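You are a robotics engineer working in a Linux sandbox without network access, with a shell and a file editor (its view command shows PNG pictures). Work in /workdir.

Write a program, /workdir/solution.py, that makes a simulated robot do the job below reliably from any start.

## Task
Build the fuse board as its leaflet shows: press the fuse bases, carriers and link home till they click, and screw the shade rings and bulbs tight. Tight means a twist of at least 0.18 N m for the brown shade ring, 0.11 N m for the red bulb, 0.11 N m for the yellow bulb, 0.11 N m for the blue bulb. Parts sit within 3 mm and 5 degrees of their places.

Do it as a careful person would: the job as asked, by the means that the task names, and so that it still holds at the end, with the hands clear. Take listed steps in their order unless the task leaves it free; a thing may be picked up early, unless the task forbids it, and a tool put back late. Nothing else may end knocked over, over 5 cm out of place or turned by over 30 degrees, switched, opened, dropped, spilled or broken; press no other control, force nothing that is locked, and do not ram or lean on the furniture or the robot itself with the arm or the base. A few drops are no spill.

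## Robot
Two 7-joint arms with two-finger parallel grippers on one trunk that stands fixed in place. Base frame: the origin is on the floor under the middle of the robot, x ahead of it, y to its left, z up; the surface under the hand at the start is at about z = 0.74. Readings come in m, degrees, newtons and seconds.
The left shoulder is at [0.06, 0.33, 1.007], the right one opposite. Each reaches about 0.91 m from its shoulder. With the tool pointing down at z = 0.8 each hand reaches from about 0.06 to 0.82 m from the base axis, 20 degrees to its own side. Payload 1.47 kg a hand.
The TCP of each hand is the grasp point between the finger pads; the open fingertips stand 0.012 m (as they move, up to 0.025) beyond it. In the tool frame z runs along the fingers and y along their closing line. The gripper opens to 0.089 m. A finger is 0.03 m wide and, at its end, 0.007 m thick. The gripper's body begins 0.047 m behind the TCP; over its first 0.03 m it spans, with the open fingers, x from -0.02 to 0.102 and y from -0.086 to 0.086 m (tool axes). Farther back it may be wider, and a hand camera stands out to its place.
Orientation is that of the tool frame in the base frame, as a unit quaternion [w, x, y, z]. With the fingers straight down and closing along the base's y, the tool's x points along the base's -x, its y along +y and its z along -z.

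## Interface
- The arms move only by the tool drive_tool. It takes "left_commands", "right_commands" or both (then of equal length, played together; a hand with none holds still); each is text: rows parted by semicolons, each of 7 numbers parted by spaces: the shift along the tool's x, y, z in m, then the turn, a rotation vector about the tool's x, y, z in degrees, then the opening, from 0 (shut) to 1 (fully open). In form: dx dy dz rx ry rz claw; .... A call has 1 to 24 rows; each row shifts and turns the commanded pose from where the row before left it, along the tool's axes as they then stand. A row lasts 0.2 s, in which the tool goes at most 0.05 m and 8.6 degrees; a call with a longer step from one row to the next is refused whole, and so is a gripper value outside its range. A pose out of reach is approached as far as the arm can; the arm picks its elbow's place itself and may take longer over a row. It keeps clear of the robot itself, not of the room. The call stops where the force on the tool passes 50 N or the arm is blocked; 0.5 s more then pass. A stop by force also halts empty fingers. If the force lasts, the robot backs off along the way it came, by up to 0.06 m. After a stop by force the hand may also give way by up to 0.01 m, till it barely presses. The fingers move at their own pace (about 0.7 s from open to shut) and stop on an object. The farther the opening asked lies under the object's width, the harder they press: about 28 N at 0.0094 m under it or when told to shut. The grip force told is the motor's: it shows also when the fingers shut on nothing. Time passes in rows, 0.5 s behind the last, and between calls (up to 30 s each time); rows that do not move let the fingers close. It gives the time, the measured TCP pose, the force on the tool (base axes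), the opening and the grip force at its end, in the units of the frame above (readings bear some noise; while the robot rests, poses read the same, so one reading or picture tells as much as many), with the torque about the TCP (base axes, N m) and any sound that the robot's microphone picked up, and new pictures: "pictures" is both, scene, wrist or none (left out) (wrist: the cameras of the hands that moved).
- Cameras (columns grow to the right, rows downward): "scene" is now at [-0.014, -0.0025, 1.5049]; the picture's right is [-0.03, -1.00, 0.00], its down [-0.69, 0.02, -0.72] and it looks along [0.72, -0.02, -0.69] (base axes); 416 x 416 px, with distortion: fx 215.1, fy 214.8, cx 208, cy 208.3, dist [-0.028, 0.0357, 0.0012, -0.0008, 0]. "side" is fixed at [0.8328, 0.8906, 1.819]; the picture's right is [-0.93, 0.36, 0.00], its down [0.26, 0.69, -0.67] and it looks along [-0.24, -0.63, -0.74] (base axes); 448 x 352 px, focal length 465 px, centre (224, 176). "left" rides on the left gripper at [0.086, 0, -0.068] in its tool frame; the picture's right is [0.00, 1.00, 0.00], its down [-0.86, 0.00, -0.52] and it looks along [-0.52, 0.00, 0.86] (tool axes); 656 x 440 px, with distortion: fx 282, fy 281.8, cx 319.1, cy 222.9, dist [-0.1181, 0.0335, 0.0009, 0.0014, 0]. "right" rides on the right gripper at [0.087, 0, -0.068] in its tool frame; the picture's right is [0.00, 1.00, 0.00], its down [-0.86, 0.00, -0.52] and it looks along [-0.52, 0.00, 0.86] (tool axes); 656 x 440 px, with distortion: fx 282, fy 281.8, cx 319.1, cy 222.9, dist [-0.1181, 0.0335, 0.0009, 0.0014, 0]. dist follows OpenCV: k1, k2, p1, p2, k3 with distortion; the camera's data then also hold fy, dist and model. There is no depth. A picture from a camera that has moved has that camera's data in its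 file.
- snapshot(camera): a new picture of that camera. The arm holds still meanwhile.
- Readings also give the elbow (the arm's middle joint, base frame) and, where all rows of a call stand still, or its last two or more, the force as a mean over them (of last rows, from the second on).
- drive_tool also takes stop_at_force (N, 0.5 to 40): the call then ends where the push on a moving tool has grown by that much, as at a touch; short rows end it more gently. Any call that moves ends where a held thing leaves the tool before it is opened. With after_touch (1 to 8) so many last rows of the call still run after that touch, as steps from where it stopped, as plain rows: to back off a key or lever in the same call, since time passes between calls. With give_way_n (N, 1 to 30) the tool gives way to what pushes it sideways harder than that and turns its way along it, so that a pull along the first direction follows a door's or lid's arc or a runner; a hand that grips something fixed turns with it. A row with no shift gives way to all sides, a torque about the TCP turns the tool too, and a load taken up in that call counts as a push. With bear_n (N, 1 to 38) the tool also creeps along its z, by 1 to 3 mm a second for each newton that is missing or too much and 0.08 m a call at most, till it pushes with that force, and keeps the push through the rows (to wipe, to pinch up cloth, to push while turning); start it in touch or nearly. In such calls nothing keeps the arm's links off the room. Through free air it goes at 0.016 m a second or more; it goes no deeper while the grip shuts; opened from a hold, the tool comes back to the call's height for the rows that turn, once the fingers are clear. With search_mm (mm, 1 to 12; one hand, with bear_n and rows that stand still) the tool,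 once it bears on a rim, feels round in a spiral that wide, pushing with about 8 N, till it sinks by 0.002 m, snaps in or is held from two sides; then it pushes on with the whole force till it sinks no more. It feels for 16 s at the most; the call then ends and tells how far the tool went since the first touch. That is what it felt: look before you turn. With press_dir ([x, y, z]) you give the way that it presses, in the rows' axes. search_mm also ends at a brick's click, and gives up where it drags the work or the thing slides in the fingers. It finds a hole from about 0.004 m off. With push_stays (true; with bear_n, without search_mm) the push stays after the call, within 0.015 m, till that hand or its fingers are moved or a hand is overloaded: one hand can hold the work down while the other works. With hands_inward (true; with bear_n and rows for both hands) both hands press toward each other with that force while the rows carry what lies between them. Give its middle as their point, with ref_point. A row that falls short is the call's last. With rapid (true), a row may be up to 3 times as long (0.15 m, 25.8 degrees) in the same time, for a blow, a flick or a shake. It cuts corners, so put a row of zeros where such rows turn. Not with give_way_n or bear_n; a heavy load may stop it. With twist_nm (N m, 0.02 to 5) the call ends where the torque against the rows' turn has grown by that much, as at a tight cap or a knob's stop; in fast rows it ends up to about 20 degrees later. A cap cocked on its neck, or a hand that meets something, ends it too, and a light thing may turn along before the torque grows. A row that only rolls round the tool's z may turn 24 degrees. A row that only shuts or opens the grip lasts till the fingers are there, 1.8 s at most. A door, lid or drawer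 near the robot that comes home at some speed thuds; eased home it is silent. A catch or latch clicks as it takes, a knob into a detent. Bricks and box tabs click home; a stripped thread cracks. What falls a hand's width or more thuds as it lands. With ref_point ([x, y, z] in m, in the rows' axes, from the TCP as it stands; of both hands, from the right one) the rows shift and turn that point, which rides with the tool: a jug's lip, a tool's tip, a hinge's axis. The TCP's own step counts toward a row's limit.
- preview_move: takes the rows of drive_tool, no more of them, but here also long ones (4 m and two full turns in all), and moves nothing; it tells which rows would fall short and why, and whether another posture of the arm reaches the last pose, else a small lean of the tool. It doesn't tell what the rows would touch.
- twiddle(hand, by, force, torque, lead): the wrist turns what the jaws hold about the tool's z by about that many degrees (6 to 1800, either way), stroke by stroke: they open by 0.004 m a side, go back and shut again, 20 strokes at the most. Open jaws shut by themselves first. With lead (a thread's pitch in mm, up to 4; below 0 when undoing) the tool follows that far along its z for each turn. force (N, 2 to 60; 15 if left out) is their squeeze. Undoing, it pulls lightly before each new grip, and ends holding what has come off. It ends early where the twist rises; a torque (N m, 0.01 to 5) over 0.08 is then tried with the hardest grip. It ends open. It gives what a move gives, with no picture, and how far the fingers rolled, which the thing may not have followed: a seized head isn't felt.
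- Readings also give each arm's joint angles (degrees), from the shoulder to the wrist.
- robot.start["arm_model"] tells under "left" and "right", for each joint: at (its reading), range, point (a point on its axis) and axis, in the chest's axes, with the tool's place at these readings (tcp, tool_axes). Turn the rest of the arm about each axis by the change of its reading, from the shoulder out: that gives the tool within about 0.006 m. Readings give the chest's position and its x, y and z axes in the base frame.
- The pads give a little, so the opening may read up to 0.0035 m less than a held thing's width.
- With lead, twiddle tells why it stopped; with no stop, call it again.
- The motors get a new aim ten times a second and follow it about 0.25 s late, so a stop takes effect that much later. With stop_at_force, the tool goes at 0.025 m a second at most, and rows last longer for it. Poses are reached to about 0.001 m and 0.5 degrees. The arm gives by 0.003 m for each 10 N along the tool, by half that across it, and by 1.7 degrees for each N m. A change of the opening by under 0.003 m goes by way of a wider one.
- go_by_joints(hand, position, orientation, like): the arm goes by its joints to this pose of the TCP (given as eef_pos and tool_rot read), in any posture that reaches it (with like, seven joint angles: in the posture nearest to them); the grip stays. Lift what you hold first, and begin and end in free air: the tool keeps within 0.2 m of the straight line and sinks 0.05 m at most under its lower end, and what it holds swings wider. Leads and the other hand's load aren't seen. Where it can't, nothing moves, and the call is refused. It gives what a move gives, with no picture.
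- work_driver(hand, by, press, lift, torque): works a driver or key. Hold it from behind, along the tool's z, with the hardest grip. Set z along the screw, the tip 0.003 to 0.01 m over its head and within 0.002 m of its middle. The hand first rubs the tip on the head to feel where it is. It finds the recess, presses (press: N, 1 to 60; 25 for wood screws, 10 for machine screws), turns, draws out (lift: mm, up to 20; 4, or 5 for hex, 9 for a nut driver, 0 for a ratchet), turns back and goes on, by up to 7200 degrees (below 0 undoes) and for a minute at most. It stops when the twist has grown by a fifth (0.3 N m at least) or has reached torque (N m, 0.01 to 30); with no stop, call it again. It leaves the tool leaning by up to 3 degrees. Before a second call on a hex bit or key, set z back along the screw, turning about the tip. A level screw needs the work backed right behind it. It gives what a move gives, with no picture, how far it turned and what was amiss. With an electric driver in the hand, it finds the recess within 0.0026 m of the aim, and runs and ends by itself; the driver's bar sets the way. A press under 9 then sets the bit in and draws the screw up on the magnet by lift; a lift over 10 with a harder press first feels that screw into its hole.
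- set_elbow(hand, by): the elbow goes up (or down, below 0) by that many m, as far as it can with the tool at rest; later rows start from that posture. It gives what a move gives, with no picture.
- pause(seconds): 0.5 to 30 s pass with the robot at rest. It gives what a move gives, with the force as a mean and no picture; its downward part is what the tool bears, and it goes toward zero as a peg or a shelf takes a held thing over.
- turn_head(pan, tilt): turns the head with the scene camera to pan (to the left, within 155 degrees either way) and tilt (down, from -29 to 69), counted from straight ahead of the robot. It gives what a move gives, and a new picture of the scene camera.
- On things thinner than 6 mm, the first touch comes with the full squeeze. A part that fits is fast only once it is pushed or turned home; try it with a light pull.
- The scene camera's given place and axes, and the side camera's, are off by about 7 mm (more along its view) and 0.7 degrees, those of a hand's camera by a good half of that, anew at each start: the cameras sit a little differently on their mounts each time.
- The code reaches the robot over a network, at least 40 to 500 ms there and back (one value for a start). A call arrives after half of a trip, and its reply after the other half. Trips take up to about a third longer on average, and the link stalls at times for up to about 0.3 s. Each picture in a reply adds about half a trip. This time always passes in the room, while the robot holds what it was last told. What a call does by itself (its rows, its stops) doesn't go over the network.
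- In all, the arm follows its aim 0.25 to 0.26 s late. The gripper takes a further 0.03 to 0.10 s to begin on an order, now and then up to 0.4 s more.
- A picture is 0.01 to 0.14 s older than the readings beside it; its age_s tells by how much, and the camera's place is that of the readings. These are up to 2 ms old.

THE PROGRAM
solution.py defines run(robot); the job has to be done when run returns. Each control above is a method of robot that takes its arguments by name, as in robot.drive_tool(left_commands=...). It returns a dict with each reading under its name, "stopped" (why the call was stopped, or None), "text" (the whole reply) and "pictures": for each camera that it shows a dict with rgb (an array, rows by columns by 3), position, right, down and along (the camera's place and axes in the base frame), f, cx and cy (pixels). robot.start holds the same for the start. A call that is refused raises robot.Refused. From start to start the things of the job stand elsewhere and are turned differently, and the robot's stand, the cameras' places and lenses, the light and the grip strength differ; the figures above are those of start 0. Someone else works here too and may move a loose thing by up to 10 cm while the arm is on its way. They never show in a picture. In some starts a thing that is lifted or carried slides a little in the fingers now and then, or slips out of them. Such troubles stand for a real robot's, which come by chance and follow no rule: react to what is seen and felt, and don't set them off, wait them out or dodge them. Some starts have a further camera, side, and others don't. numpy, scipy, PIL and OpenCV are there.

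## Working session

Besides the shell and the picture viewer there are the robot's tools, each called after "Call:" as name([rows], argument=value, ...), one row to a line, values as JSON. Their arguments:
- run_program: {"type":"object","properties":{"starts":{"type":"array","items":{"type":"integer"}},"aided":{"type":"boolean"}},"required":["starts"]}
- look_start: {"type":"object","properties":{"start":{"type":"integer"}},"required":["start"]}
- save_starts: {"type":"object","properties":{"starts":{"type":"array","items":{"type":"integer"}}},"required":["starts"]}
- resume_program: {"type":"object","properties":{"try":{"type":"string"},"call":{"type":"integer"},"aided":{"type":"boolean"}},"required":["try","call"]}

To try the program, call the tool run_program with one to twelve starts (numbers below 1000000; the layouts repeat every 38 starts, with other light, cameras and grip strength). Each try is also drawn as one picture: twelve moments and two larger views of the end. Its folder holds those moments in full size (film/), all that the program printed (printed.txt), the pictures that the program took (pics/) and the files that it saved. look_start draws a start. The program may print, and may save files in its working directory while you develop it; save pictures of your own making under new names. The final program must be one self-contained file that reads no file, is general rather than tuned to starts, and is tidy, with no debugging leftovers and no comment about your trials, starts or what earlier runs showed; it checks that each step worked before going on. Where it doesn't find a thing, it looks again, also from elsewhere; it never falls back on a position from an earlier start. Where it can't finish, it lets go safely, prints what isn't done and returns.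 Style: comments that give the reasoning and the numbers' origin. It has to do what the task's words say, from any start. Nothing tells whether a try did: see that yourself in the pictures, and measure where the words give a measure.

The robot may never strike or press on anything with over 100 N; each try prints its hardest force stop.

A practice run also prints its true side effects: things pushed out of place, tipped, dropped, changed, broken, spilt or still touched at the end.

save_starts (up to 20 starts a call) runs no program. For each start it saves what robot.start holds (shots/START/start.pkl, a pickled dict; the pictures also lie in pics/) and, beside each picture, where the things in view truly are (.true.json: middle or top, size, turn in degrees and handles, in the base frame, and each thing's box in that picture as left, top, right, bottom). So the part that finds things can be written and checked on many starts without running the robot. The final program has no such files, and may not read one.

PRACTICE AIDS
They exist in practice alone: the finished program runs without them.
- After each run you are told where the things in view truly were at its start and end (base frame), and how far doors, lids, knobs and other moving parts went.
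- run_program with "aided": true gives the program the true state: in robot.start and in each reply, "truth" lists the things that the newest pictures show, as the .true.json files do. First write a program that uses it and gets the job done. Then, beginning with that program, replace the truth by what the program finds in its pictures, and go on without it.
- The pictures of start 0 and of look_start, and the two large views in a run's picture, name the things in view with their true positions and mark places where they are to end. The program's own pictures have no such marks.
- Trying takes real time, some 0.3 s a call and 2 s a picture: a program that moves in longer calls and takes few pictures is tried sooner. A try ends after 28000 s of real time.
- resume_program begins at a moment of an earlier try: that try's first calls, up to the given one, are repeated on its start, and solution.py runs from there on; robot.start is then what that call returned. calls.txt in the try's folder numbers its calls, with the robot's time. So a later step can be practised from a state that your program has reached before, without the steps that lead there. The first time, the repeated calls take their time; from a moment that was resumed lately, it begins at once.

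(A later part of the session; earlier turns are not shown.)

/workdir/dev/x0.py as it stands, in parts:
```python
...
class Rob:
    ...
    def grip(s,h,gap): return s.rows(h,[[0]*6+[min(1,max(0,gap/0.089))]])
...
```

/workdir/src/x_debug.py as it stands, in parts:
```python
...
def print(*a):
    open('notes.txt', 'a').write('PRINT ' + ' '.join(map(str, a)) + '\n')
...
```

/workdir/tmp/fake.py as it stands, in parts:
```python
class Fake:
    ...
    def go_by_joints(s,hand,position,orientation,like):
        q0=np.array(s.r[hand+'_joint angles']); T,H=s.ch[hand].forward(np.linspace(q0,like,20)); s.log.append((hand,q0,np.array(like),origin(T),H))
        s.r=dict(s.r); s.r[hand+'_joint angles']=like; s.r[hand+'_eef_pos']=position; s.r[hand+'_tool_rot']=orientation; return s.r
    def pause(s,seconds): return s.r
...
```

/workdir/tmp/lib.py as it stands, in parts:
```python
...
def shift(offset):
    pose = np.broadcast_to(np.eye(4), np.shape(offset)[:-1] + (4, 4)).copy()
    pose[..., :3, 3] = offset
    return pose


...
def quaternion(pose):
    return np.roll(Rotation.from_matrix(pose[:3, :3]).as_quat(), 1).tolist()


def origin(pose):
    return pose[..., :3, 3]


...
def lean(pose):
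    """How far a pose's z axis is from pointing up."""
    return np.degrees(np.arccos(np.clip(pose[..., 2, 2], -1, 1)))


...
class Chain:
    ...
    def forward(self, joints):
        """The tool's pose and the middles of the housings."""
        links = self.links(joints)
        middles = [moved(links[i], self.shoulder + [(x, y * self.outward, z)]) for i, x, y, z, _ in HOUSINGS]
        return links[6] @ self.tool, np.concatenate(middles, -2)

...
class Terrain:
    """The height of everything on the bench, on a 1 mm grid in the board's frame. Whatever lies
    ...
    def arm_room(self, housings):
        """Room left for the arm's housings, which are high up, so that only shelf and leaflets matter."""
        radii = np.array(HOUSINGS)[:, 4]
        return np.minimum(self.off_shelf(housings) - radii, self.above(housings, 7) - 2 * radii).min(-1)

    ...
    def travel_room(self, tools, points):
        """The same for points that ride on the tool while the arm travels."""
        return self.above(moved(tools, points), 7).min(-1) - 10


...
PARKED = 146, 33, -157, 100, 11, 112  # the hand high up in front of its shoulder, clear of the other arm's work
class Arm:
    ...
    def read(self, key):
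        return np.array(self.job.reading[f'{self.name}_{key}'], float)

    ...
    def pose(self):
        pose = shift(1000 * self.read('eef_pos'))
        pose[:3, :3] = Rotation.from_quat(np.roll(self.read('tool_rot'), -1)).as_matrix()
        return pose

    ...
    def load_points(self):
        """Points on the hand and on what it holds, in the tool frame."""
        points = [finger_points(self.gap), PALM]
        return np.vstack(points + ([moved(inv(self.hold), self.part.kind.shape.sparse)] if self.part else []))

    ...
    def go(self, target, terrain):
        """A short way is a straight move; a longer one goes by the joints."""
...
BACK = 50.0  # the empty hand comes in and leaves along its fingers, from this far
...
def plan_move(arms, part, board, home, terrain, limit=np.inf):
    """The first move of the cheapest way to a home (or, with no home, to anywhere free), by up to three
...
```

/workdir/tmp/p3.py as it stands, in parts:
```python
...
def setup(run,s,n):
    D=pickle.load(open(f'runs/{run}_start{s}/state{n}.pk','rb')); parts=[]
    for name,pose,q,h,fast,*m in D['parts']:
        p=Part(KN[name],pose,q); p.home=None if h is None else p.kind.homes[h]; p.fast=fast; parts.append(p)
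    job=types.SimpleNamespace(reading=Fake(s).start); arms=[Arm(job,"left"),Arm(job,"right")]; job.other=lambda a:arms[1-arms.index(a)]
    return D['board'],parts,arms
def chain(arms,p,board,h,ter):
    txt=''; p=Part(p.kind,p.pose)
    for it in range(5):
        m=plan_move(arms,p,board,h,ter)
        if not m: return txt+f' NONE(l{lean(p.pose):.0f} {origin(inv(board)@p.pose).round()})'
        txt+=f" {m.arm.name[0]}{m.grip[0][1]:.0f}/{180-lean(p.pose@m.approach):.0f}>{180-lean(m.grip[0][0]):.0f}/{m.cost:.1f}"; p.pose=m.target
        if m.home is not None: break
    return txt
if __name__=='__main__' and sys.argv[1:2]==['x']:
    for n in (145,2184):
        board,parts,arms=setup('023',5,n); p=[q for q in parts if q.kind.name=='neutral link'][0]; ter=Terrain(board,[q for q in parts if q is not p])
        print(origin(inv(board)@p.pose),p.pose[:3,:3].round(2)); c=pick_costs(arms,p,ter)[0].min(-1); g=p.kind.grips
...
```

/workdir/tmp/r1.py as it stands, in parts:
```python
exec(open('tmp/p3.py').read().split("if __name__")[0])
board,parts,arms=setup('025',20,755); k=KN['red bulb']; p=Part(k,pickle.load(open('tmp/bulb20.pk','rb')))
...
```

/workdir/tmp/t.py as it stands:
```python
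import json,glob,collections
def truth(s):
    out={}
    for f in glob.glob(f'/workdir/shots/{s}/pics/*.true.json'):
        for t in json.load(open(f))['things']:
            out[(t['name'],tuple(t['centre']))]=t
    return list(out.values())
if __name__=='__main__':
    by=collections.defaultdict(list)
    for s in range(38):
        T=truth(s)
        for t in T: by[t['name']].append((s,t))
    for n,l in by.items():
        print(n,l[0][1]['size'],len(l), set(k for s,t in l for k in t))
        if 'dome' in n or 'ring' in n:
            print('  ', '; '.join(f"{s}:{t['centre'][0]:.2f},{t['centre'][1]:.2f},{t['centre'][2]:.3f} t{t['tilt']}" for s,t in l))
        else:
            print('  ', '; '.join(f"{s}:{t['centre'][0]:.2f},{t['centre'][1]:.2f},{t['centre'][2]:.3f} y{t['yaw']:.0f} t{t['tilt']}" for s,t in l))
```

```bash
cd /workdir && cat tmp/fake.py tmp/ld.py; cat > tmp/t1.py <<'EOF'
exec(open('tmp/p3.py').read().split("if __name__")[0])
np.set_printoptions(suppress=True,precision=1,linewidth=200)
board,parts,arms=setup('028',26,142); job=arms[0].job; job.reading=dict(job.reading)
def put(a,j,t=None):
    t=a.chain.forward(j)[0] if t is None else t
    job.reading[a.name+'_joint angles']=list(j); job.reading[a.name+'_eef_pos']=(origin(t)/1000).tolist(); job.reading[a.name+'_tool_rot']=quaternion(t)
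for a in arms: put(a,np.r_[PARKED,0])
p=[q for q in parts if q.kind.name=='neutral link'][0]
ter=Terrain(board,[q for q in parts if q is not p]); 
m=plan_move(arms,p,board,p.kind.homes[0],ter); a=m.arm; print(a.name,m.cost,m.grip['width'])
ter=Terrain(board,parts)
def leg(j,t=None,splits=3):
    s=a.joints; tools,h=a.chain.forward(np.linspace(s,j,11))
    print('LEG',s,'->',j)
    for t_,hh in zip(tools,h): print('   ',origin(t_),round(180-lean(t_)),ter.travel_room(t_[None],a.load_points()),ter.arm_room(hh[None]))
    put(a,j)
a.leg=leg
job.reading['right_finger_gap']=0.05
a.go(p.pose@m.approach@shift(-BACK*Z),ter)
for q in parts: print(q.kind.name,origin(q.pose))
print(origin(board))
EOF
python3 tmp/t1.py
```

```text
class Fake:
    """kinematic stand-in for the robot"""
    class Refused(Exception): pass
    def __init__(s,n):
        s.start=pickle.load(open(f'shots/{n}/start.pkl','rb')); s.r=dict(s.start); s.r['stopped']=None; s.log=[]
        s.ch={h:Chain(s.start['arm_model'][h],np.array(s.start['chest position'])) for h in ('left','right')}
    def go_by_joints(s,hand,position,orientation,like):
        q0=np.array(s.r[hand+'_joint angles']); T,H=s.ch[hand].forward(np.linspace(q0,like,20)); s.log.append((hand,q0,np.array(like),origin(T),H))
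        s.r=dict(s.r); s.r[hand+'_joint angles']=like; s.r[hand+'_eef_pos']=position; s.r[hand+'_tool_rot']=orientation; return s.r
    def pause(s,seconds): return s.r
    def snapshot(s,camera): return s.start if False else dict(pictures=s.start['pictures'])
import pickle,time,sys,types
np.set_printoptions(suppress=True,precision=2,linewidth=170)
def load_views(f):
    D=pickle.load(open(f,'rb')); arms={h:types.SimpleNamespace(name=h,mount=m) for h,m in D['mounts'].items()}; V=[]
    for d in D['views']:
        a=arms[d['hand']]; a.pose=d['tool']; a.gap=d['gap']; p=dict(d['pic']); p['rgb']=cv2.imdecode(p['png'],1); V.append(View(p,a))
    return D['board'],V
def mosaic(ims,nc,f='tmp/a.png',w=None):
    ims=[np.ascontiguousarray(i[...,::-1]) for i in ims]
    if w: ims=[cv2.resize(i,(w,w*i.shape[0]//i.shape[1]),interpolation=cv2.INTER_AREA) for i in ims]
    while len(ims)%nc: ims.append(ims[0]*0)
    cv2.imwrite(f,np.vstack([np.hstack(ims[i:i+nc]) for i in range(0,len(ims),nc)]))
PAL=np.array([[60,60,60],[255,255,255],[120,0,160],[150,150,200],[255,0,0],[255,220,0],[0,80,255],[0,110,60],[150,120,70]],np.uint8)
sys.path.insert(0,'/workdir/tmp')
from t import truth
def match_truth(part,T):
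    c=[t for t in T if t['name'].endswith(part.kind.name)]
    t=min(c,key=lambda t:length(1000*np.array(t['centre'])-origin(part.pose)))
    return origin(part.pose)-1000*np.array(t['centre']), lean(part.pose), t['tilt']
def crop(v,shape,pose,half=55,z=3,labels=False,draw=True):
    c=np.round(v.project(origin(pose))).astype(int); src=PAL[v.labels] if labels else v.rgb
    M=np.float32([[z,0,z*(half-c[0])+(z-1)/2],[0,z,z*(half-c[1])+(z-1)/2]]); im=cv2.warpAffine(src,M,(2*half*z,2*half*z),flags=cv2.INTER_NEAREST if labels else cv2.INTER_CUBIC)
    if draw:
        e=carried(pose,shape.outline(moved(inv(pose),origin(v.camera)[None])[0])); sl,off,st=v.match(e,2)
        for p,o,k in zip(v.project(e[:,:3]),off,st):
            q=M@np.r_[p,1]; cv2.circle(im,(int(round(q[0])),int(round(q[1]))),1,(0,255,0) if abs(o)<0.8 and k>4 else (255,0,255),-1)
    return im
def kind_of(t,K):
    return next(k for k in K if t['name'].endswith(k.name))
def true_pose(t): return shift(1000*np.array(t['centre']))@turn(Z,t['yaw'])
def load_v(run,n):
    import glob
    d=pickle.load(open(glob.glob(f'/workdir/runs/{run}*/v{n}.pk')[0],'rb'))
    a=types.SimpleNamespace(name=d['hand'],mount=d['mount'],pose=d['tool'],gap=d['gap'],table_colour=d['colour']); p=dict(d['pic']); p['rgb']=cv2.imdecode(p['png'],1)
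    v=View(p,a); v.d=d; return v
def zoom(v,shape,pose,half=110,z=2,radius=2,labels=False):
    c=np.round(v.project(origin(pose))).astype(int); src=PAL[v.labels] if labels else v.rgb
    M=np.float32([[z,0,z*(half-c[0])+(z-1)/2],[0,z,z*(half*.7-c[1])+(z-1)/2]]); im=cv2.warpAffine(src,M,(int(2*half*z),int(1.4*half*z)),flags=cv2.INTER_NEAREST if labels else cv2.INTER_CUBIC)
    e=carried(pose,shape.outline(moved(inv(pose),origin(v.camera)[None])[0])); e=e[v.sees(e[:,:3])]
    if len(e):
        sl,off,st=v.match(e,radius)
        for p,o,k in zip(v.project(e[:,:3]),off,st):
            q=M@np.r_[p,1]; cv2.circle(im,(int(round(q[0])),int(round(q[1]))),1,(0,255,0) if abs(o)<0.8 and k>4 else (255,0,255),-1)
    return im
right 14.743713578552391 [33.8]
LEG [ 146.   33. -157.  100.   11.  112.    0.] -> [ 51.9  54.7 -34.9  66.6  30.9  61.6 -10.3]
    [ 332.3 -300.1 1220.4] 3 [145.6] [94.7]
    [ 367.9 -260.  1229. ] 9 [192.1] [117.4]
    [ 406.9 -216.3 1225.1] 16 [242.3] [132.4]
    [ 449.  -172.  1206.5] 22 [291.4] [145.9]
    [ 492.3 -130.2 1172.5] 25 [332.6] [157.2]
    [ 534.1  -93.  1124.4] 26 [274.1] [165.7]
    [ 571.7  -61.6 1065.3] 25 [215.6] [170.9]
    [ 602.5  -35.3 1000.3] 22 [155.] [172.6]
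    [625.8 -12.6 935.6] 17 [72.3] [170.8]
    [642.8   8.4 877.8] 10 [16.] [165.6]
    [656.9  28.9 833.2] 6 [-24.4] [145.9]
LEG [ 51.9  54.7 -34.9  66.6  30.9  61.6 -10.3] -> [ 81.9  54.7 -34.9  66.6  30.9  61.6 -10.3]
    [656.9  28.9 833.2] 6 [-24.4] [145.9]
    [637.3  59.7 833.2] 6 [-23.9] [162.3]
    [616.1  89.4 833.2] 6 [-21.3] [152.6]
    [593.4 117.9 833.2] 6 [-21.6] [152.6]
    [569.3 145.2 833.2] 6 [-12.9] [156.9]
    [543.7 171.2 833.2] 6 [9.6] [178.6]
    [516.8 195.8 833.2] 6 [17.2] [183.5]
    [488.6 219.  833.2] 6 [11.7] [186.9]
    [459.3 240.7 833.2] 6 [47.1] [189.9]
    [428.9 260.8 833.2] 6 [38.7] [192.6]
    [397.5 279.3 833.2] 6 [39.1] [195.]
LEG [ 81.9  54.7 -34.9  66.6  30.9  61.6 -10.3] -> [ 81.7  55.6 -34.5  66.6  31.   61.6 -10.3]
    [397.5 279.3 833.2] 6 [39.1] [195.]
    [397.3 279.1 832. ] 6 [37.9] [195.1]
    [397.2 278.8 830.8] 6 [36.6] [195.2]
    [397.  278.5 829.6] 6 [35.6] [195.3]
    [396.9 278.3 828.4] 5 [34.6] [195.4]
    [396.7 278.  827.2] 5 [33.4] [195.5]
    [396.6 277.7 826. ] 5 [32.2] [195.6]
    [396.4 277.4 824.7] 5 [31.2] [195.8]
    [396.3 277.2 823.5] 5 [29.9] [195.9]
    [396.1 276.9 822.3] 5 [28.7] [196.]
    [396.  276.6 821.1] 5 [27.7] [196.1]
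large fuse base [537.5 110.6 797.4]
red bulb [ 571.1 -209.8  789.9]
yellow bulb [ 643.2 -199.8  789.5]
blue bulb [732.  -57.2 789.3]
large fuse carrier [634.8 303.  772.8]
small fuse base [537.7 -63.7 793.4]
medium fuse carrier [527.7 209.3 771.1]
lamp dome [ 449.6 -414.9  758.9]
lamp dome [398.8  76.  752.3]
lamp dome [ 406.9 -167.   752.6]
neutral link [409.9 297.1 751.1]
shade ring [ 545.4 -333.   758.9]
shade ring [ 447.1 -256.2  758.9]
shade ring [ 596.9 -455.1  746.9]
medium fuse base [537.6  23.5 795.4]
small fuse carrier [742.1 271.4 768.4]
[582.8   5.5 782.4]
```

```bash
cd /workdir && ls runs/028_start26/film runs/028_start26/pics | head -60; cat runs/028_start26/printed.txt | tail -30 | cut -c1-300
```

```text
runs/028_start26/film:
00_0s.png
01_57s.png
02_105s.png
03_198s.png
04_314s.png
05_509s.png
06_908s.png
07_1154s.png
08_1464s.png
09_1843s.png
10_2304s.png
11_2744s.png

runs/028_start26/pics:
000_left.json
000_left.png
000_right.json
000_right.png
000_scene.json
000_scene.png
000_side.json
000_side.png
012_left.json
012_left.png
015_left.json
015_left.png
019_left.json
019_left.png
023_left.json
023_left.png
028_right.json
028_right.png
031_right.json
031_right.png
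035_right.json
035_right.png
038_right.json
038_right.png
042_right.json
042_right.png
046_right.json
046_right.png
050_right.json
050_right.png
053_right.json
053_right.png
057_right.json
057_right.png
060_right.json
060_right.png
064_right.json
064_right.png
067_right.json
067_right.png
072_left.json
072_left.png
076_left.json
076_left.png
079_left.json
fast 3 calls 1294 cpu 1372 MB 348 troubles 5
```

```bash
cd /workdir && cat tmp/r2.py; cat tmp/ed.py; cat src/m4_view.py
```

```text
exec(open('tmp/p3.py').read().split("if __name__")[0])
import glob,collections
rng=np.random.default_rng(0); cnt=collections.Counter(); tmax=0
for s in (13,9,4):
    n=sorted(int(f.split('state')[1][:-3]) for f in glob.glob(f'runs/024_start{s}/state*.pk'))[0]
    board,parts,arms=setup('024',s,n); ter=Terrain(board,parts); job=arms[0].job; job.reading=dict(job.reading)
    def put(a,j,t=None):
        t=a.chain.forward(j)[0] if t is None else t
        job.reading[a.name+'_joint angles']=list(j); job.reading[a.name+'_eef_pos']=(origin(t)/1000).tolist(); job.reading[a.name+'_tool_rot']=quaternion(t)
    for a in arms:
        put(job.other(a),np.r_[PARKED,0])
        N=6000
        pos=moved(board,np.c_[rng.uniform(-330,150,N),rng.uniform(-450,400,N),rng.uniform(0,120,N)])
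        tools=shift(pos)@turn(Z,rng.uniform(0,360,N))@turn(Y,180-rng.uniform(0,66,N))@turn(Z,rng.uniform(0,360,N))
        j,st=a.postures(tools,ter); ok=np.isfinite(st)&(ter.palm_room(tools)>0)&(ter.finger_room(tools,80)>0)
        idx=np.flatnonzero(ok); legs=[]
        a.leg=lambda *x,**k: legs.append(1)
        for k in range(300):
            u,v=rng.choice(idx,2); put(a,j[u],tools[u]); legs.clear(); t=time.time()
            try:
                if k%2: a.travel(tools[v],j[v],ter)
                else: a.park(ter)
                cnt[k%2,len(legs)]+=1
            except Trouble: cnt[k%2,'fail']+=1; print(a.name,origin(tools[u]).round(),j[u].round(),(origin(tools[v]).round(),j[v].round()) if k%2 else 'park'); a.shunned.clear()
            tmax=max(tmax,time.time()-t)
print(sorted(cnt.items(),key=str),tmax)
def sub(f,a,b):
    f='/workdir/src/'+[g for g in __import__('os').listdir('/workdir/src') if g.startswith(f)][0]
    s=open(f).read(); assert s.count(a)==1,(f,a[:60],s.count(a)); open(f,'w').write(s.replace(a,b))
def cut(f,a,b,new):
    """replace from a up to (not including) b"""
    f='/workdir/src/'+[g for g in __import__('os').listdir('/workdir/src') if g.startswith(f)][0]
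    s=open(f).read(); assert s.count(a)==1,(f,a[:60],s.count(a)); i=s.index(a); j=len(s) if b is None else s.index(b,i+1); open(f,'w').write(s[:i]+new+s[j:])

# ---------------------------------------------------------------- pictures

def sample(image, pixels, mode=cv2.INTER_LINEAR):
    """The image's values at an array of pixel places of any shape."""
    flat = pixels.reshape(-1, 2).astype(np.float32)
    table = np.resize(flat, (len(flat) // 1000 + 1, 1000, 2))
    values = cv2.remap(image, table, None, mode, borderMode=cv2.BORDER_REPLICATE)
    return values.reshape((-1,) + image.shape[2:])[:len(flat)].reshape(pixels.shape[:-1] + image.shape[2:])


def hull_of(pixels):
    return cv2.convexHull(np.round(np.clip(pixels, -3000, 3000)).astype(np.int32))


class View:
    """A picture with its camera. A hand camera's place is the tool's reading times the arm's mount."""

    def __init__(self, picture, arm=None):
        self.rgb, self.arm = picture['rgb'], arm
        self.focal = np.array([picture['f'], picture.get('fy', picture['f'])])
        self.centre = np.array([picture['cx'], picture['cy']])
        self.distortion = np.array(picture.get('dist', np.zeros(5)), float)
        self.hidden = np.zeros(self.rgb.shape[:2], np.uint8)
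        if arm is None:
            self.fixed = shift(1000 * np.array(picture['position']))
            self.fixed[:3, :3] = np.column_stack([picture['right'], picture['down'], picture['along']])
        else:
            self.tool, self.gap = arm.pose, arm.gap
            self.hide_hand()

    @property
    def camera(self):
        return self.fixed if self.arm is None else self.tool @ self.arm.mount

    def hide_hand(self):
        """Masks the hand. What lies between the pads is hidden only by the links and the body above them."""
        inner, end = self.gap / 2, tip(self.gap)
        boxes = [(-16, 16, inner - 8, inner + 22, end - 58, end - 38), (-10, 10, inner, inner + 50, end - 80, end - 48),
                 (-20, 37, 0, 55, -60, -46),
                 (-16, 16, inner - 0.3, inner + 8, end - 39, end + 0.5), (-10, 10, inner, inner + 14, end - 45, end - 10)]
        self.hidden[:3] = self.hidden[-3:] = self.hidden[:, :3] = self.hidden[:, -3:] = 1
        for (index, box), side in itertools.product(enumerate(boxes), (1, -1)):
            points = grid(*[np.linspace(box[i], box[i + 1], 4) for i in (0, 2, 4)]) * (1, side, 1)
            mask = np.zeros_like(self.hidden)
            cv2.fillConvexPoly(mask, hull_of(self.project(moved(self.tool, points))), 2 if index > 2 else 1)
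            self.hidden |= mask
        self.hidden = cv2.dilate(self.hidden & 1, np.ones((5, 5), np.uint8)) | cv2.dilate(self.hidden & 2, np.ones((5, 5), np.uint8))

    def project(self, points):
        camera = self.camera
        local = (points - origin(camera)) @ camera[:3, :3]
        flat = local[..., :2] / np.maximum(local[..., 2:], 1)
        k1, k2, p1, p2, _ = self.distortion
        r2 = np.minimum(dot(flat, flat), 4)[..., None]
        skew = (flat @ (p2, p1))[..., None]
        return (flat * (1 + k1 * r2 + k2 * r2 ** 2 + 2 * skew) + r2 * (p2, p1)) * self.focal + self.centre

    def sees(self, points):
        hidden = sample(self.hidden, self.project(points), cv2.INTER_NEAREST)
        between = self.arm is not None and abs((points - origin(self.tool)) @ self.tool[:3, 1]) < self.gap / 2 + 0.7
        return (hidden == 0) | (hidden == 2) & between

    def backdrop(self, bench):
        """For each pixel, the surface of the bare bench that it would show, and that surface's height."""
        rows, columns = self.hidden.shape
        lens = np.array([[self.focal[0], 0, self.centre[0]], [0, self.focal[1], self.centre[1]], [0, 0, 1]])
        pixels = grid(np.arange(0.5, rows, 2), np.arange(0.5, columns, 2))[:, None, ::-1]
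        flat = cv2.undistortPointsIter(pixels, lens, self.distortion, None, None, (cv2.TERM_CRITERIA_COUNT, 12, 0))
        camera = bench.to_board @ self.camera
        rays = np.c_[flat[:, 0], np.ones(len(flat))] @ camera[:3, :3].T
        slopes = np.float32(rays[:, 1::-1] / np.maximum(-rays[:, 2:], 0.01)).reshape(rows // 2, columns // 2, 2)
        surface, height = np.zeros(slopes.shape[:2], np.uint8), np.zeros(slopes.shape[:2], np.int8)
        for z in range(int(TABLE_TOP), 48, 3):  # from the bottom up, so that the highest hit stays
            cells = slopes * np.float32(camera[2, 3] - z) + np.float32(camera[1::-1, 3] - bench.LOW[::-1] - 0.5)
            hit = cv2.remap(bench.heights[0], cells, None, cv2.INTER_NEAREST, borderValue=TABLE_TOP) >= z - 1
            surface[hit], height[hit] = cv2.remap(bench.surfaces, cells, None, cv2.INTER_NEAREST)[hit], z
        surface[cv2.morphologyEx(surface, cv2.MORPH_GRADIENT, np.ones((3, 3), np.uint8)) > 0] = UNKNOWN
        return (cv2.resize(plan, (columns, rows), interpolation=cv2.INTER_NEAREST) for plan in (surface, height))

    def classify(self, bench):
        """Sorts the pixels by colour. Ratios of the channels do not change with shading, and taking them
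        against the table's removes the camera's cast; the limits lie midway between the measured classes."""
        surface, self.floor = self.backdrop(bench)
        surface[self.hidden > 0] = UNKNOWN
        red, green, blue = np.moveaxis(np.log(cv2.GaussianBlur(self.rgb, (0, 0), 0.8) + np.float32(8)), -1, 0)
        colour = np.dstack([red - green, blue - green, green])
        as_table = (colour - (surface == MAT)[..., None] * np.float32(MAT_COLOUR))[::4, ::4]
        known = np.isin(surface, (TABLE, MAT))[::4, ::4]
        if known.sum() > 300:
            self.arm.table_colour = np.median(as_table[known], 0)
        local = np.zeros_like(as_table) + self.arm.table_colour
        for limit in (0.8, 0.3):  # the light is uneven, so follow the bare surface over some 30 pixels
            weight = np.float32(known & np.all(abs(as_table - local) < (0.06, 0.05, limit), 2))[..., None]
            local += cv2.GaussianBlur(weight * (as_table - local), (0, 0), 7) / (cv2.GaussianBlur(weight, (0, 0), 7)[..., None] + 0.02)
        warm, cold, bright = np.moveaxis(colour - cv2.resize(local, surface.shape[::-1]), -1, 0)
        white = cold - warm
        rules = [(self.hidden > 0, UNSURE), (warm > 0.6, RED), ((cold < -0.45) & (warm < 0.25), YELLOW), (cold > 0.3, BLUE),
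                 (warm < -0.25, BARE), ((warm > 0.25) & (cold < -0.15), BARE), (bright < -0.95, DARK),
                 ((white < -0.1) & np.isin(surface, (BOARD, WOOD)), BARE), (bright < -0.55, GREY), (white < -0.13, UNSURE),
                 ((surface == MAT) | (white > 0.05), LIGHT), ((surface == TABLE) & (bright > 0.18), LIGHT),
                 ((surface == TABLE) & (white < 0.03) & (bright > -0.2), BEIGE)]
        self.labels = np.select(*zip(*rules), UNSURE).astype(np.uint8)
        self.plain = (surface != UNKNOWN) & ((surface != BOARD) | (self.floor == 0))  # where nothing but a part has a part's colour

    def render(self, shape, pose):
        """A picture of the shape's colours, 0 where it is not."""
        points = moved(pose, shape.skin)
        depth = length(points - origin(self.camera))
        size = int(1.5 * self.focal[0] / depth.min()) + 1
        order = np.argsort(-depth)
        pixels = self.project(points[order])[:, None] + grid(range(size), range(size)) + 1 - size / 2
        x, y = np.clip(pixels, 0, np.array(self.hidden.shape[::-1]) - 1).astype(int).T
        picture = np.zeros_like(self.hidden)
        picture[y.T, x.T] = shape.skin_colours[order, None]
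        return picture

    def edge_support(self, poses, edges):
        """For each of many poses, how far the picture has edges (of the right direction) near the shape's."""
        dy, dx = np.gradient(cv2.GaussianBlur(np.float32(self.rgb), (0, 0), 0.8), axis=(0, 1))
        tensor = cv2.GaussianBlur(np.dstack([dot(dx, dx), dot(dx, dy), dot(dy, dy)]), (0, 0), 1.2)
        support = []
        for batch in np.array_split(poses, len(poses) // 500 + 1):
            points = moved(batch, edges[:, :3])
            pixels, seen = self.project(points), self.sees(points)
            x, y = np.moveaxis(unit(self.project(moved(batch, edges[:, :3] + edges[:, 3:6])) - pixels), -1, 0)
            xx, xy, yy = np.moveaxis(sample(tensor, pixels), -1, 0)
            across = (xx - yy) * (y * y - x * x) - 4 * xy * x * y  # squared slope across the edge, less that along it
            support.append(np.sum(seen * across / (xx + yy + 30), 1) / (seen.sum(1) + 15))
        return np.concatenate(support)

    def match(self, edges, radius, lines=False):
        """Looks across each edge point, `radius` pixels either way, for the strongest step in colour (or
        bright line). Returns how its pixel moves with the point, how far off it lies, and its strength."""
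        points, pixels = edges[:, :3], self.project(edges[:, :3])
        slopes = (self.project(points[:, None] + 0.1 * np.eye(3)) - pixels[:, None]) / 0.1
        along = unit(np.sum(edges[:, 3:6, None] * slopes, 1))
        across = along[:, ::-1] * (-1, 1)
        steps = np.arange(-radius - 2, radius + 2.1, 0.5)
        places = pixels[:, None] + steps[:, None] * across[:, None]
        strips = places + np.array([-1, 0, 1])[:, None, None, None] * along[:, None]
        profile = sample(self.rgb, strips).mean(0)
        profile = (profile[:, :-2] + 2 * profile[:, 1:-1] + profile[:, 2:]) / 4
        if lines:
            grey = profile[..., 1:].mean(2)
            strength = np.maximum(grey[:, 3:-3] - np.maximum(grey[:, :-6], grey[:, 6:]), 0)
        else:
            strength = length(profile[:, 4:-2] - profile[:, 2:-4])
        steps = steps[4:-4]
        peaks = (strength[:, 1:-1] >= strength[:, :-2]) & (strength[:, 1:-1] > strength[:, 2:])
        best = np.argmax(peaks * strength[:, 1:-1] * np.exp(-(steps[1:-1] / radius) ** 2), 1)
        rows = np.arange(len(edges))
        a, b, c = (strength[rows, best + i] for i in range(3))
        offset = steps[best + 1] + 0.25 * np.clip((a - c) / np.minimum(a - 2 * b + c, -1e-6), -2, 2)
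        return np.sum(slopes * across[:, None], 2), offset, b * peaks[rows, best]


def solve_robustly(rows, offsets, scale, prior, back):
    """Least squares that discounts outliers beyond `scale` pixels. `prior` holds the inverse spreads
    of the unknowns, and `back` the step that would lead to their expected values."""
    step = np.zeros(rows.shape[1])
    for softness in (4, 2, 1, 1):
        weights = 1 / (1 + ((offsets - rows @ step) / (scale * softness)) ** 2)
        normal = (rows.T * weights) @ rows + np.diag(prior ** 2)
        step = np.linalg.solve(normal, (rows.T * weights) @ offsets + prior ** 2 * back)
    return step, offsets - rows @ step


def spot_board(view, centre, reach, cell):
    """Slides a colour sketch of the board over the picture, redrawn as if seen from above at the
    board's height. Returns how well it matches (up to 1) and the board's pose."""
    def spread(half_x, half_y):
        xs, ys = np.arange(-half_x, half_x + 1, cell), np.arange(-half_y, half_y + 1, cell)
        return grid(xs, ys, [0]).reshape(len(xs), len(ys), 3)

    ground, patch = spread(135 + reach, 200 + reach) + centre, spread(135, 200)
    rgb = np.log(sample(view.rgb, view.project(ground)) + np.float32(8))
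    tint = (rgb[..., [0, 2]] - rgb[..., [1]]) * view.sees(ground)[..., None]
    best = -1, None
    for yaw in np.arange(-24, 25, 2):
        x, y, _ = np.moveaxis(moved(turn(Z, -yaw), patch), -1, 0)
        sketch = np.where(((abs(x) < 100) & (abs(y) < 155))[..., None], (0.55, -0.5), (-0.45, -0.15))
        for column, tab in zip(COLUMNS.values(), ((1.3, 0), (0.15, -1.4), (-0.6, 0.6))):
            sketch[(abs(x - TAB_ROW) < 6) & (abs(y - column) < 14)] = tab
            sketch[np.hypot(x - LAMP_ROW, y - column) < 24] = 0.2, -0.1
        scores = cv2.matchTemplate(tint.astype(np.float32), sketch.astype(np.float32), cv2.TM_CCOEFF_NORMED)
        at = np.unravel_index(scores.argmax(), scores.shape)
        if scores[at] > best[0]:
            best = scores[at], shift(ground[at] - patch[0, 0]) @ turn(Z, yaw)
    return best


PRINTED_LINES = np.vstack([rectangle((FUSE_ROW, y, 0), *half, 8) for y, half in
                           zip(COLUMNS.values(), ((42.7, 19.75), (34.65, 16.26), (27.67, 13.14)))])
BOARD_EDGES = np.vstack([rectangle((0, 0, 0), 100, 155, 10)] +
                        [rectangle((TAB_ROW, y, 0), 6.2, 14.2, 5) for y in COLUMNS.values()])


def fit_board(views, board, radii, terrain, arms=()):
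    """Fits the board's pose, and the camera mounts of the given arms, to the board's print and rim.
    Returns the pose and the share of the edge points that then lie within 0.7 pixels."""
    for radius in radii:
        rows, offsets, tried = [], [], 0
        for view, (edges, lines) in itertools.product(views, ((PRINTED_LINES, True), (BOARD_EDGES, False))):
            edges = carried(board, edges)
            edges = edges[view.sees(edges[:, :3]) & in_sight(view, edges[:, :3], terrain)]
            if len(edges) < 5:
                continue
            slopes, offset, strength = view.match(edges, radius, lines)
            row = np.zeros((len(edges), 4 + 6 * len(arms)))
            row[:, :3], row[:, 3] = slopes, np.radians(np.cross(edges[:, :3] - origin(board), slopes)[:, 2])
            if view.arm in arms:
                at, camera = 4 + 6 * arms.index(view.arm), view.camera
                row[:, at:at + 3] = -slopes @ camera[:3, :3]
                row[:, at + 3:at + 6] = -np.radians(np.cross(edges[:, :3] - origin(camera), slopes) @ camera[:3, :3])
            rows.append(row[strength > 5])
            offsets.append(offset[strength > 5])
            tried += len(edges)
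        if tried < 40:
            return board, 0.0
        prior = np.array([0.1, 0.1, 0.5 if arms else 1e3, 1] + [0.5, 0.5, 0.5, 2, 2, 2] * len(arms))
        step, rest = solve_robustly(np.vstack(rows), np.concatenate(offsets), max(radius / 6, 0.35), prior, 0)
        board = shift(step[:3]) @ board @ turn(Z, step[3])
        for arm, change in zip(arms, step[4:].reshape(-1, 6)):
            arm.mount = arm.mount @ shift(change[:3]) @ turn(change[3:])
    return board, np.sum(abs(rest) < 0.7) / tried


def carried(pose, edges):
    return np.hstack([moved(pose, edges[:, :3]), edges[:, 3:6] @ pose[:3, :3].T])


def in_sight(view, points, terrain):
    """Which points have nothing of the terrain between them and the camera."""
    rays = points[:, None] + unit(origin(view.camera) - points)[:, None] * np.arange(4, 130, 4)[:, None]
    return terrain.above(rays, 0).min(1) > -1
```

```bash
cd /workdir && cat src/m5_find.py
```

```text
# ---------------------------------------------------------------- finding parts

# How much a pixel's label (columns) speaks for a surface of some colour (rows) being there.
# The shaded sides of a light part may look just like the beige table.
LIKENESS = np.array([[0, 0, 0, 0, 0, 0, 0, 0, 0],
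                     [0, 1, -0.6, 0.4, -0.2, 0, -0.2, -2, -0.5],
                     [0, 0, 1, 0.8, -0.6, 0, -0.6, -2, -2],
                     [0, 0.8, 0.3, 1, -0.3, -0.3, -0.3, -1.5, -0.5],
                     [0, -0.4, -0.4, -0.3, 1, -1, -1, -2, -2],
                     [0, -0.4, -0.4, -0.3, -1, 1, -1, -2, -2],
                     [0, -0.4, -0.4, -0.3, -1, -1, 1, -2, -2]], np.float32)


class Part:
    """A part that has been found. `home` is set once it sits on the board, `fast` once it has clicked
    or is tight, `doubtful` when it may no longer be where `pose` says, and `unmoved` once such a doubt proved idle."""

    def __init__(self, kind, pose, quality=0.0):
        self.kind, self.pose, self.quality = kind, pose, quality
        self.home, self.fast, self.doubtful, self.unmoved = None, False, False, False


class Votes:
    """For each 3 mm cell of a box in the board's frame, how far the pictures agree on a part's colour there."""
    CELL = 3.0

    def __init__(self, views, box, bench):
        axes = [np.arange(box[i], box[i + 1], self.CELL) for i in (0, 2, 4)]
        self.frame = inv(bench.to_board) @ shift(box[0::2])
        self.size = np.array([len(axis) for axis in axes])
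        self.volumes = {colour: np.zeros(self.size, np.float32) for colour in (LIGHT, DARK, RED, YELLOW, BLUE)}
        likeness = np.hstack([np.minimum(LIKENESS, 0), LIKENESS])
        for layer, z in enumerate(axes[2]):
            points = moved(inv(bench.to_board), grid(*axes[:2], [z]))
            counts = np.zeros((len(points), 18), np.float32)
            for view in views:
                near = np.flatnonzero(length(points - origin(view.camera)) < 450)
                if len(near):
                    planes = np.dstack([view.labels + np.uint8(9) * view.plain, view.floor.view(np.uint8), view.hidden])
                    code, floor, hidden = sample(planes, view.project(points[near]), cv2.INTER_NEAREST).T
                    counts[near, code] += (hidden == 0) & (floor.view(np.int8) < z + 3)
            buried = bench.above(points, 0) < -2
            for colour, volume in self.volumes.items():
                mean = counts @ likeness[colour] / (counts.sum(1) + 1)
                volume[..., layer] = np.where(buried, -1, np.maximum(mean, -1)).reshape(self.size[:2])

    def score(self, kind, poses):
        """High where the part lies in cells of its colour and is surrounded by others."""
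        def mean(points):
            cells = moved(inv(self.frame) @ poses, points) / self.CELL
            return ndimage.map_coordinates(self.volumes[kind.shape.colour], cells.T, order=1, cval=-1).mean(0)
        return mean(kind.shape.core) - 0.4 * mean(kind.shape.shell) - 0.2 * kind.oddness(poses)

    def blobs(self, colour):
        """The biggest patches of a colour, seen from above."""
        mass = ndimage.uniform_filter(np.maximum(self.volumes[colour], 0).sum(2), 3)
        patches, count = ndimage.label(ndimage.binary_fill_holes(mass > 0.7))
        order = np.argsort(-ndimage.sum(mass, patches, np.arange(count) + 1))
        return [ndimage.binary_dilation(patches == index + 1, iterations=4)[..., None] for index in order[:5]]

    def clear(self, part):
        """Takes a found part out of the vote, with the cells above it that its outlines enclose."""
        cells = np.round(moved(inv(self.frame) @ part.pose, part.kind.shape.skin) / self.CELL).astype(int)
        cells = cells[np.all((cells >= 0) & (cells < self.size), 1)]
        footprint = np.zeros(self.size[:2], bool)
        footprint[cells[:, 0], cells[:, 1]] = True
        footprint = ndimage.binary_dilation(ndimage.binary_fill_holes(footprint))
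        for volume in self.volumes.values():
            volume[footprint] = np.minimum(volume[footprint], -0.3)

    def guesses(self, kind, count, random, region):
        """Tries the shape at every likely place in every way that it can lie, and polishes the best."""
        shape, volume = kind.shape, np.pad(self.volumes[kind.shape.colour], 18, constant_values=-1)
        blurred = ndimage.uniform_filter(np.maximum(volume, 0), 15 if kind.stage in (2, 3) else 5)
        blurred = (blurred[18:-18, 18:-18, 18:-18] * region)[::2, ::2, ::2]
        likely = np.argsort(-blurred.ravel())[:min(6000, np.sum(blurred > 0.3 * blurred.max()))]
        seeds = 2 * np.array(np.unravel_index(likely, blurred.shape)).T
        if not len(seeds):
            return []
        strides = np.array(volume.strides) // volume.itemsize
        starts, found = (seeds + 18) @ strides, []
        for rest, odd in zip(kind.rests, kind.oddness(kind.rests)):
            offsets = np.round(moved(rest, np.vstack([shape.core, shape.shell])) / self.CELL).astype(int) @ strides
            few = np.argpartition(-volume.take(offsets[:12, None] + starts).sum(0), min(60, len(starts) - 1))[:60]
            values = volume.take(offsets[:, None] + starts[few])
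            scores = values[:70].mean(0) - 0.4 * values[70:].mean(0) - 0.2 * odd
            found += [(scores[i], seeds[few[i]], rest) for i in np.argsort(-scores)[:12 if shape.round else 4]]
        found.sort(key=lambda entry: -entry[0])
        poses = self.frame @ np.array([shift(self.CELL * seed) @ rest for _, seed, rest in found])
        guesses = []
        while len(poses) and len(guesses) < count:
            pose = poses[0]
            same_place = length(origin(poses) - origin(pose)) < 16
            crowded = sum(length(origin(other) - origin(pose)) < 25 for other in guesses) >= (1 if shape.round else 3)
            poses = poses[~(same_place & (crowded | (difference(kind, poses, pose)[1] < 25)))]
            for spread in (3, 2.5, 2, 1.5, 1, 0.7):
                steps = random.normal(0, spread, (2, 80, 3))
                trials = pose @ shift(steps[0]) @ turn(steps[1], 2.5)
                best = np.argsort(-self.score(kind, trials))[:6]
                pose = pose @ shift(steps[0, best].mean(0)) @ turn(steps[1, best].mean(0), 2.5)
            guesses.append(pose)
        return guesses


def difference(kind, poses, pose):
    """Distance and angle between poses of a part, leaving out turns that make no difference to it."""
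    relative = inv(pose) @ poses
    yaw = np.degrees(np.arccos(np.minimum(abs(relative[..., 1, 1]), 1)))
    return length(origin(relative)), np.maximum(lean(relative), 0 if kind.shape.round else yaw)


def sits_over(kind, pose, home, rise):
    """Whether a part stands on the axis of a home, at most `rise` above it."""
    x, y, z = origin(pose - home)
    return np.hypot(x, y) < 2.5 and -2.5 < z < rise and difference(kind, pose, home)[1] < 6


def good_views(views, shape, pose, terrain, count=6):
    """The nearest pictures that show most of the part."""
    points = moved(pose, shape.core)
    shown = np.array([np.mean(view.sees(points) & in_sight(view, points, terrain)) for view in views])
    cost = np.array([length(origin(view.camera) - origin(pose)) for view in views]) / np.maximum(shown, 0.01)
    return [views[i] for i in np.argsort(cost)[:count] if shown[i] > 0.4 and cost[i] < 750]


def seen_edges(shape, pose, view, terrain):
    edges = carried(pose, shape.outline(moved(inv(pose), origin(view.camera)[None])[0]))
    return edges[view.sees(edges[:, :3]) & in_sight(view, edges[:, :3], terrain)]


def nudged(pose, axes, steps):
    """The pose shifted along, and turned about, the given axes; a step is 3 lengths and 3 angles."""
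    return shift(steps[..., :3] @ axes.T) @ turn_about(origin(pose), steps[..., 3:] @ axes.T) @ pose


def fit_part(shape, pose, views, terrain, radii, spreads, axes=np.eye(3), start=np.zeros(6)):
    """Pulls the shape's edges onto the pictures' edges. `spreads` tell how far the pose may be off, in mm
    along and degrees about the given axes, and `start` where to begin. What the pictures leave open stays as
    it was. Returns the pose and the share of edge points that agree."""
    pose, total, share = nudged(pose, axes, start), start, 0.0
    for radius in radii:
        rows, offsets, tried = [], [], 0
        for view in views:
            edges = seen_edges(shape, pose, view, terrain)
            if len(edges):
                slopes, offset, strength = view.match(edges, radius)
                row = np.hstack([slopes @ axes, np.radians(np.cross(edges[:, :3] - origin(pose), slopes)) @ axes])
                rows.append(row[strength > 4])
                offsets.append(offset[strength > 4])
                tried += len(edges)
        if tried < 12:
            return pose, 0.0
        step, rest = solve_robustly(np.vstack(rows), np.concatenate(offsets), max(radius / 5, 0.4), 1 / np.array(spreads), -total)
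        pose, total, share = nudged(pose, axes, step), total + step, np.sum(abs(rest) < 0.8) / tried
    return pose, share


def relocate(shape, expected, view, terrain, reach, spreads, axes=np.eye(3), margin=0.06):
    """Finds a part in one close picture. It is most likely within `spreads` of the expected pose, but all
    poses within `reach` are tried; one of those has to score more, by `margin` and the more the farther it is.
    Returns the pose and its score (up to 1)."""
    def score(pose):  # strong edges count more, and so do those that would show a shift
        edges = seen_edges(shape, pose, view, terrain)
        if len(edges) < 8:
            return 0.0
        slopes, offset, strength = view.match(edges, 3)
        weights = length(unit(slopes) @ axes * (reach[:3] > 0)) + 0.1
        return np.sum(weights * np.minimum(strength / 16, 1) * np.exp(-(offset / 1.1) ** 2)) / (weights.sum() + 3)

    reach, stride = np.array(reach), np.repeat((1.5, 3.5), 3)
    steps = stride * grid(*[np.arange(-n, n + 1) for n in np.round(reach / stride)])
    edges = shape.outline(moved(inv(expected), origin(view.camera)[None])[0])
    rough = view.edge_support(nudged(expected, axes, steps), edges)
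    fits = [fit_part(shape, expected, [view], terrain, (5, 4, 3, 2, 2), spreads, axes)[0]]
    for _ in range(5):
        step = steps[rough.argmax()]
        rough[abs((steps - step) / stride).max(1) < 2.5] = -1
        fits.append(fit_part(shape, expected, [view], terrain, (5, 4, 3, 2, 2), np.maximum(spreads, reach / 4), axes, step)[0])
    scores = np.array([score(pose) for pose in fits])
    best = np.argmax(scores - np.r_[0, margin * (1 + length(origin(fits[1:] - expected)) / 16)])
    return fits[best], scores[best]


def colour_match(shape, pose, views, terrain):
    """How well the part's colours agree with the pictures (up to 1), and how much of its colour spills round it."""
    agreement, spill = [[0]], [[0]]
    for view in views:
        picture = view.render(shape, pose)
        core, edge, ring = (cv2.morphologyEx(picture, way, np.ones((size, size), np.uint8)) > 0
                            for way, size in ((cv2.MORPH_ERODE, 3), (cv2.MORPH_DILATE, 3), (cv2.MORPH_DILATE, 9)))
        core &= (view.hidden == 0) & (view.floor < (terrain.to_board @ pose)[2, 3] + 5)
        likeness = LIKENESS[picture[core], view.labels[core]]
        agreement.append(np.minimum(likeness, np.where(view.plain[core], 1, 0.3)))
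        spill.append(view.labels[ring & ~edge & view.plain] == shape.colour)
    return np.concatenate(agreement).mean(), np.concatenate(spill).mean()


def examine(kind, guess, views, bench, tilt=15.0):
    """Fits a guess to the pictures and rates it by its edges and colours and by how it rests on the bench."""
    shape, views = kind.shape, good_views(views, kind.shape, guess, bench)
    if len(views) < 2:
        return Part(kind, guess)
    pose, share = fit_part(shape, guess, views, bench, (7, 5, 4, 3, 2, 2), (10, 10, 10, tilt, tilt, 15))
    agreement, spill = colour_match(shape, pose, views, bench)
    clearance = np.percentile(bench.above(moved(pose, shape.skin[::3]), -2), 0.1)
    resting = np.interp(clearance, (-9, -3, 2.5, 6), (0, 1, 1, 0.75))
    if any(sits_over(kind, bench.to_board @ pose, home, kind.entry + 2) for home in kind.homes):
        resting = 1
    wobbly = kind.stage == 4 and 2 < lean(pose) < 50  # a bulb stands straight or lies
    usual = 0.75 if wobbly else 1.05 if tilt < 1 else 1 - 0.2 * kind.oddness(pose)
    part = Part(kind, pose, share * np.interp(agreement, (-0.3, 0.3, 1), (0, 0.85, 1)) * (1 - spill) * resting * usual)
    part.info = np.array([share, agreement, spill, clearance, len(views)])
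    return part


def best_posture(part, views, bench):
    """A part's outline may be much the same when it lies another way, so try those ways too."""
    kind, pose = part.kind, part.pose
    pivot = GLOBE if kind.stage == 4 else kind.shape.boxes[0, 4:].mean() * Z if kind.stage == 1 else 0 * Z  # its bulkiest bit
    middle, flip = moved(pose, pivot[None])[0], turn_about(pivot, Y, 180)
    level = pose @ flip if lean(pose) > 90 and not kind.shape.round else pose
    level = shift(middle) @ upright(level[:3, 2]) @ shift(-middle) @ level
    if kind.stage == 4:
        others = turn_about(middle, unit(circle(1, 0, 6)[:, :3]), np.full(6, 77.0)) @ level if lean(pose) > 30 else []
    else:
        others = pose @ turn_about(pivot, Y, ((90, 180, 270), (-30, 30, 180), (180,), (180,))[kind.stage])
    parts = [examine(kind, flat, views, bench, 0.02) for flat in [level] + [level @ flip] * (kind.stage == 1)]
    parts += [examine(kind, other, views, bench) for other in [level, *others]]
    best = max([part, *parts], key=lambda part: part.quality)
    return best_posture(best, views, bench) if best.quality > part.quality + 0.08 else best


def search(kinds, views, box, bench, known, leads):
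    """Finds parts of the given kinds (a kind may be listed several times) in a box of the board's frame.
    Bulky kinds go first and only sure fits are taken at first, as a small shape also fits inside a big part.
    `leads` are parts that were lost or seen too faintly; their places are tried too, and new ones are added."""
    if not kinds:
        return []
    votes, random = Votes(views, np.array(box), bench), np.random.default_rng(0)
    kinds, found = sorted(kinds, key=lambda kind: (kind.shape.colour == DARK, -kind.shape.cells.astype(bool).sum())), []
    for part in known:
        votes.clear(part)
    for limit, count in ((0.62, 3), (0.55, 8), (0.45, 4)):
        for kind in list(kinds):
            groups = [votes.guesses(kind, count, random, region) for region in (votes.blobs(kind.shape.colour) if count == 4 else [1])]
            if count == 8:  # colours tell little on the holders, so parts that have begun to go in are tried outright
                groups.append([inv(bench.to_board) @ shift(z * Z) @ home for home in kind.homes for z in np.arange(2, kind.entry, 5)])
            parts = []
            for guesses in groups + [[part.pose for part in leads if part.kind is kind][-2:]]:
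                fits = [examine(kind, guess, views, bench) for guess in guesses]
                fits = [part for part in fits if all(length(origin(part.pose - other.pose)) > 15 for other in known + found)]
                parts += [best_posture(part, views, bench) for part in sorted(fits, key=lambda part: part.quality)[-1:] if part.quality > 0.1]
            best = max(parts, key=lambda part: part.quality, default=None)
            if best and best.quality > limit:
                kinds.remove(kind)
                found.append(best)
                votes.clear(best)
            elif best:
                leads.append(best)
    return found
```

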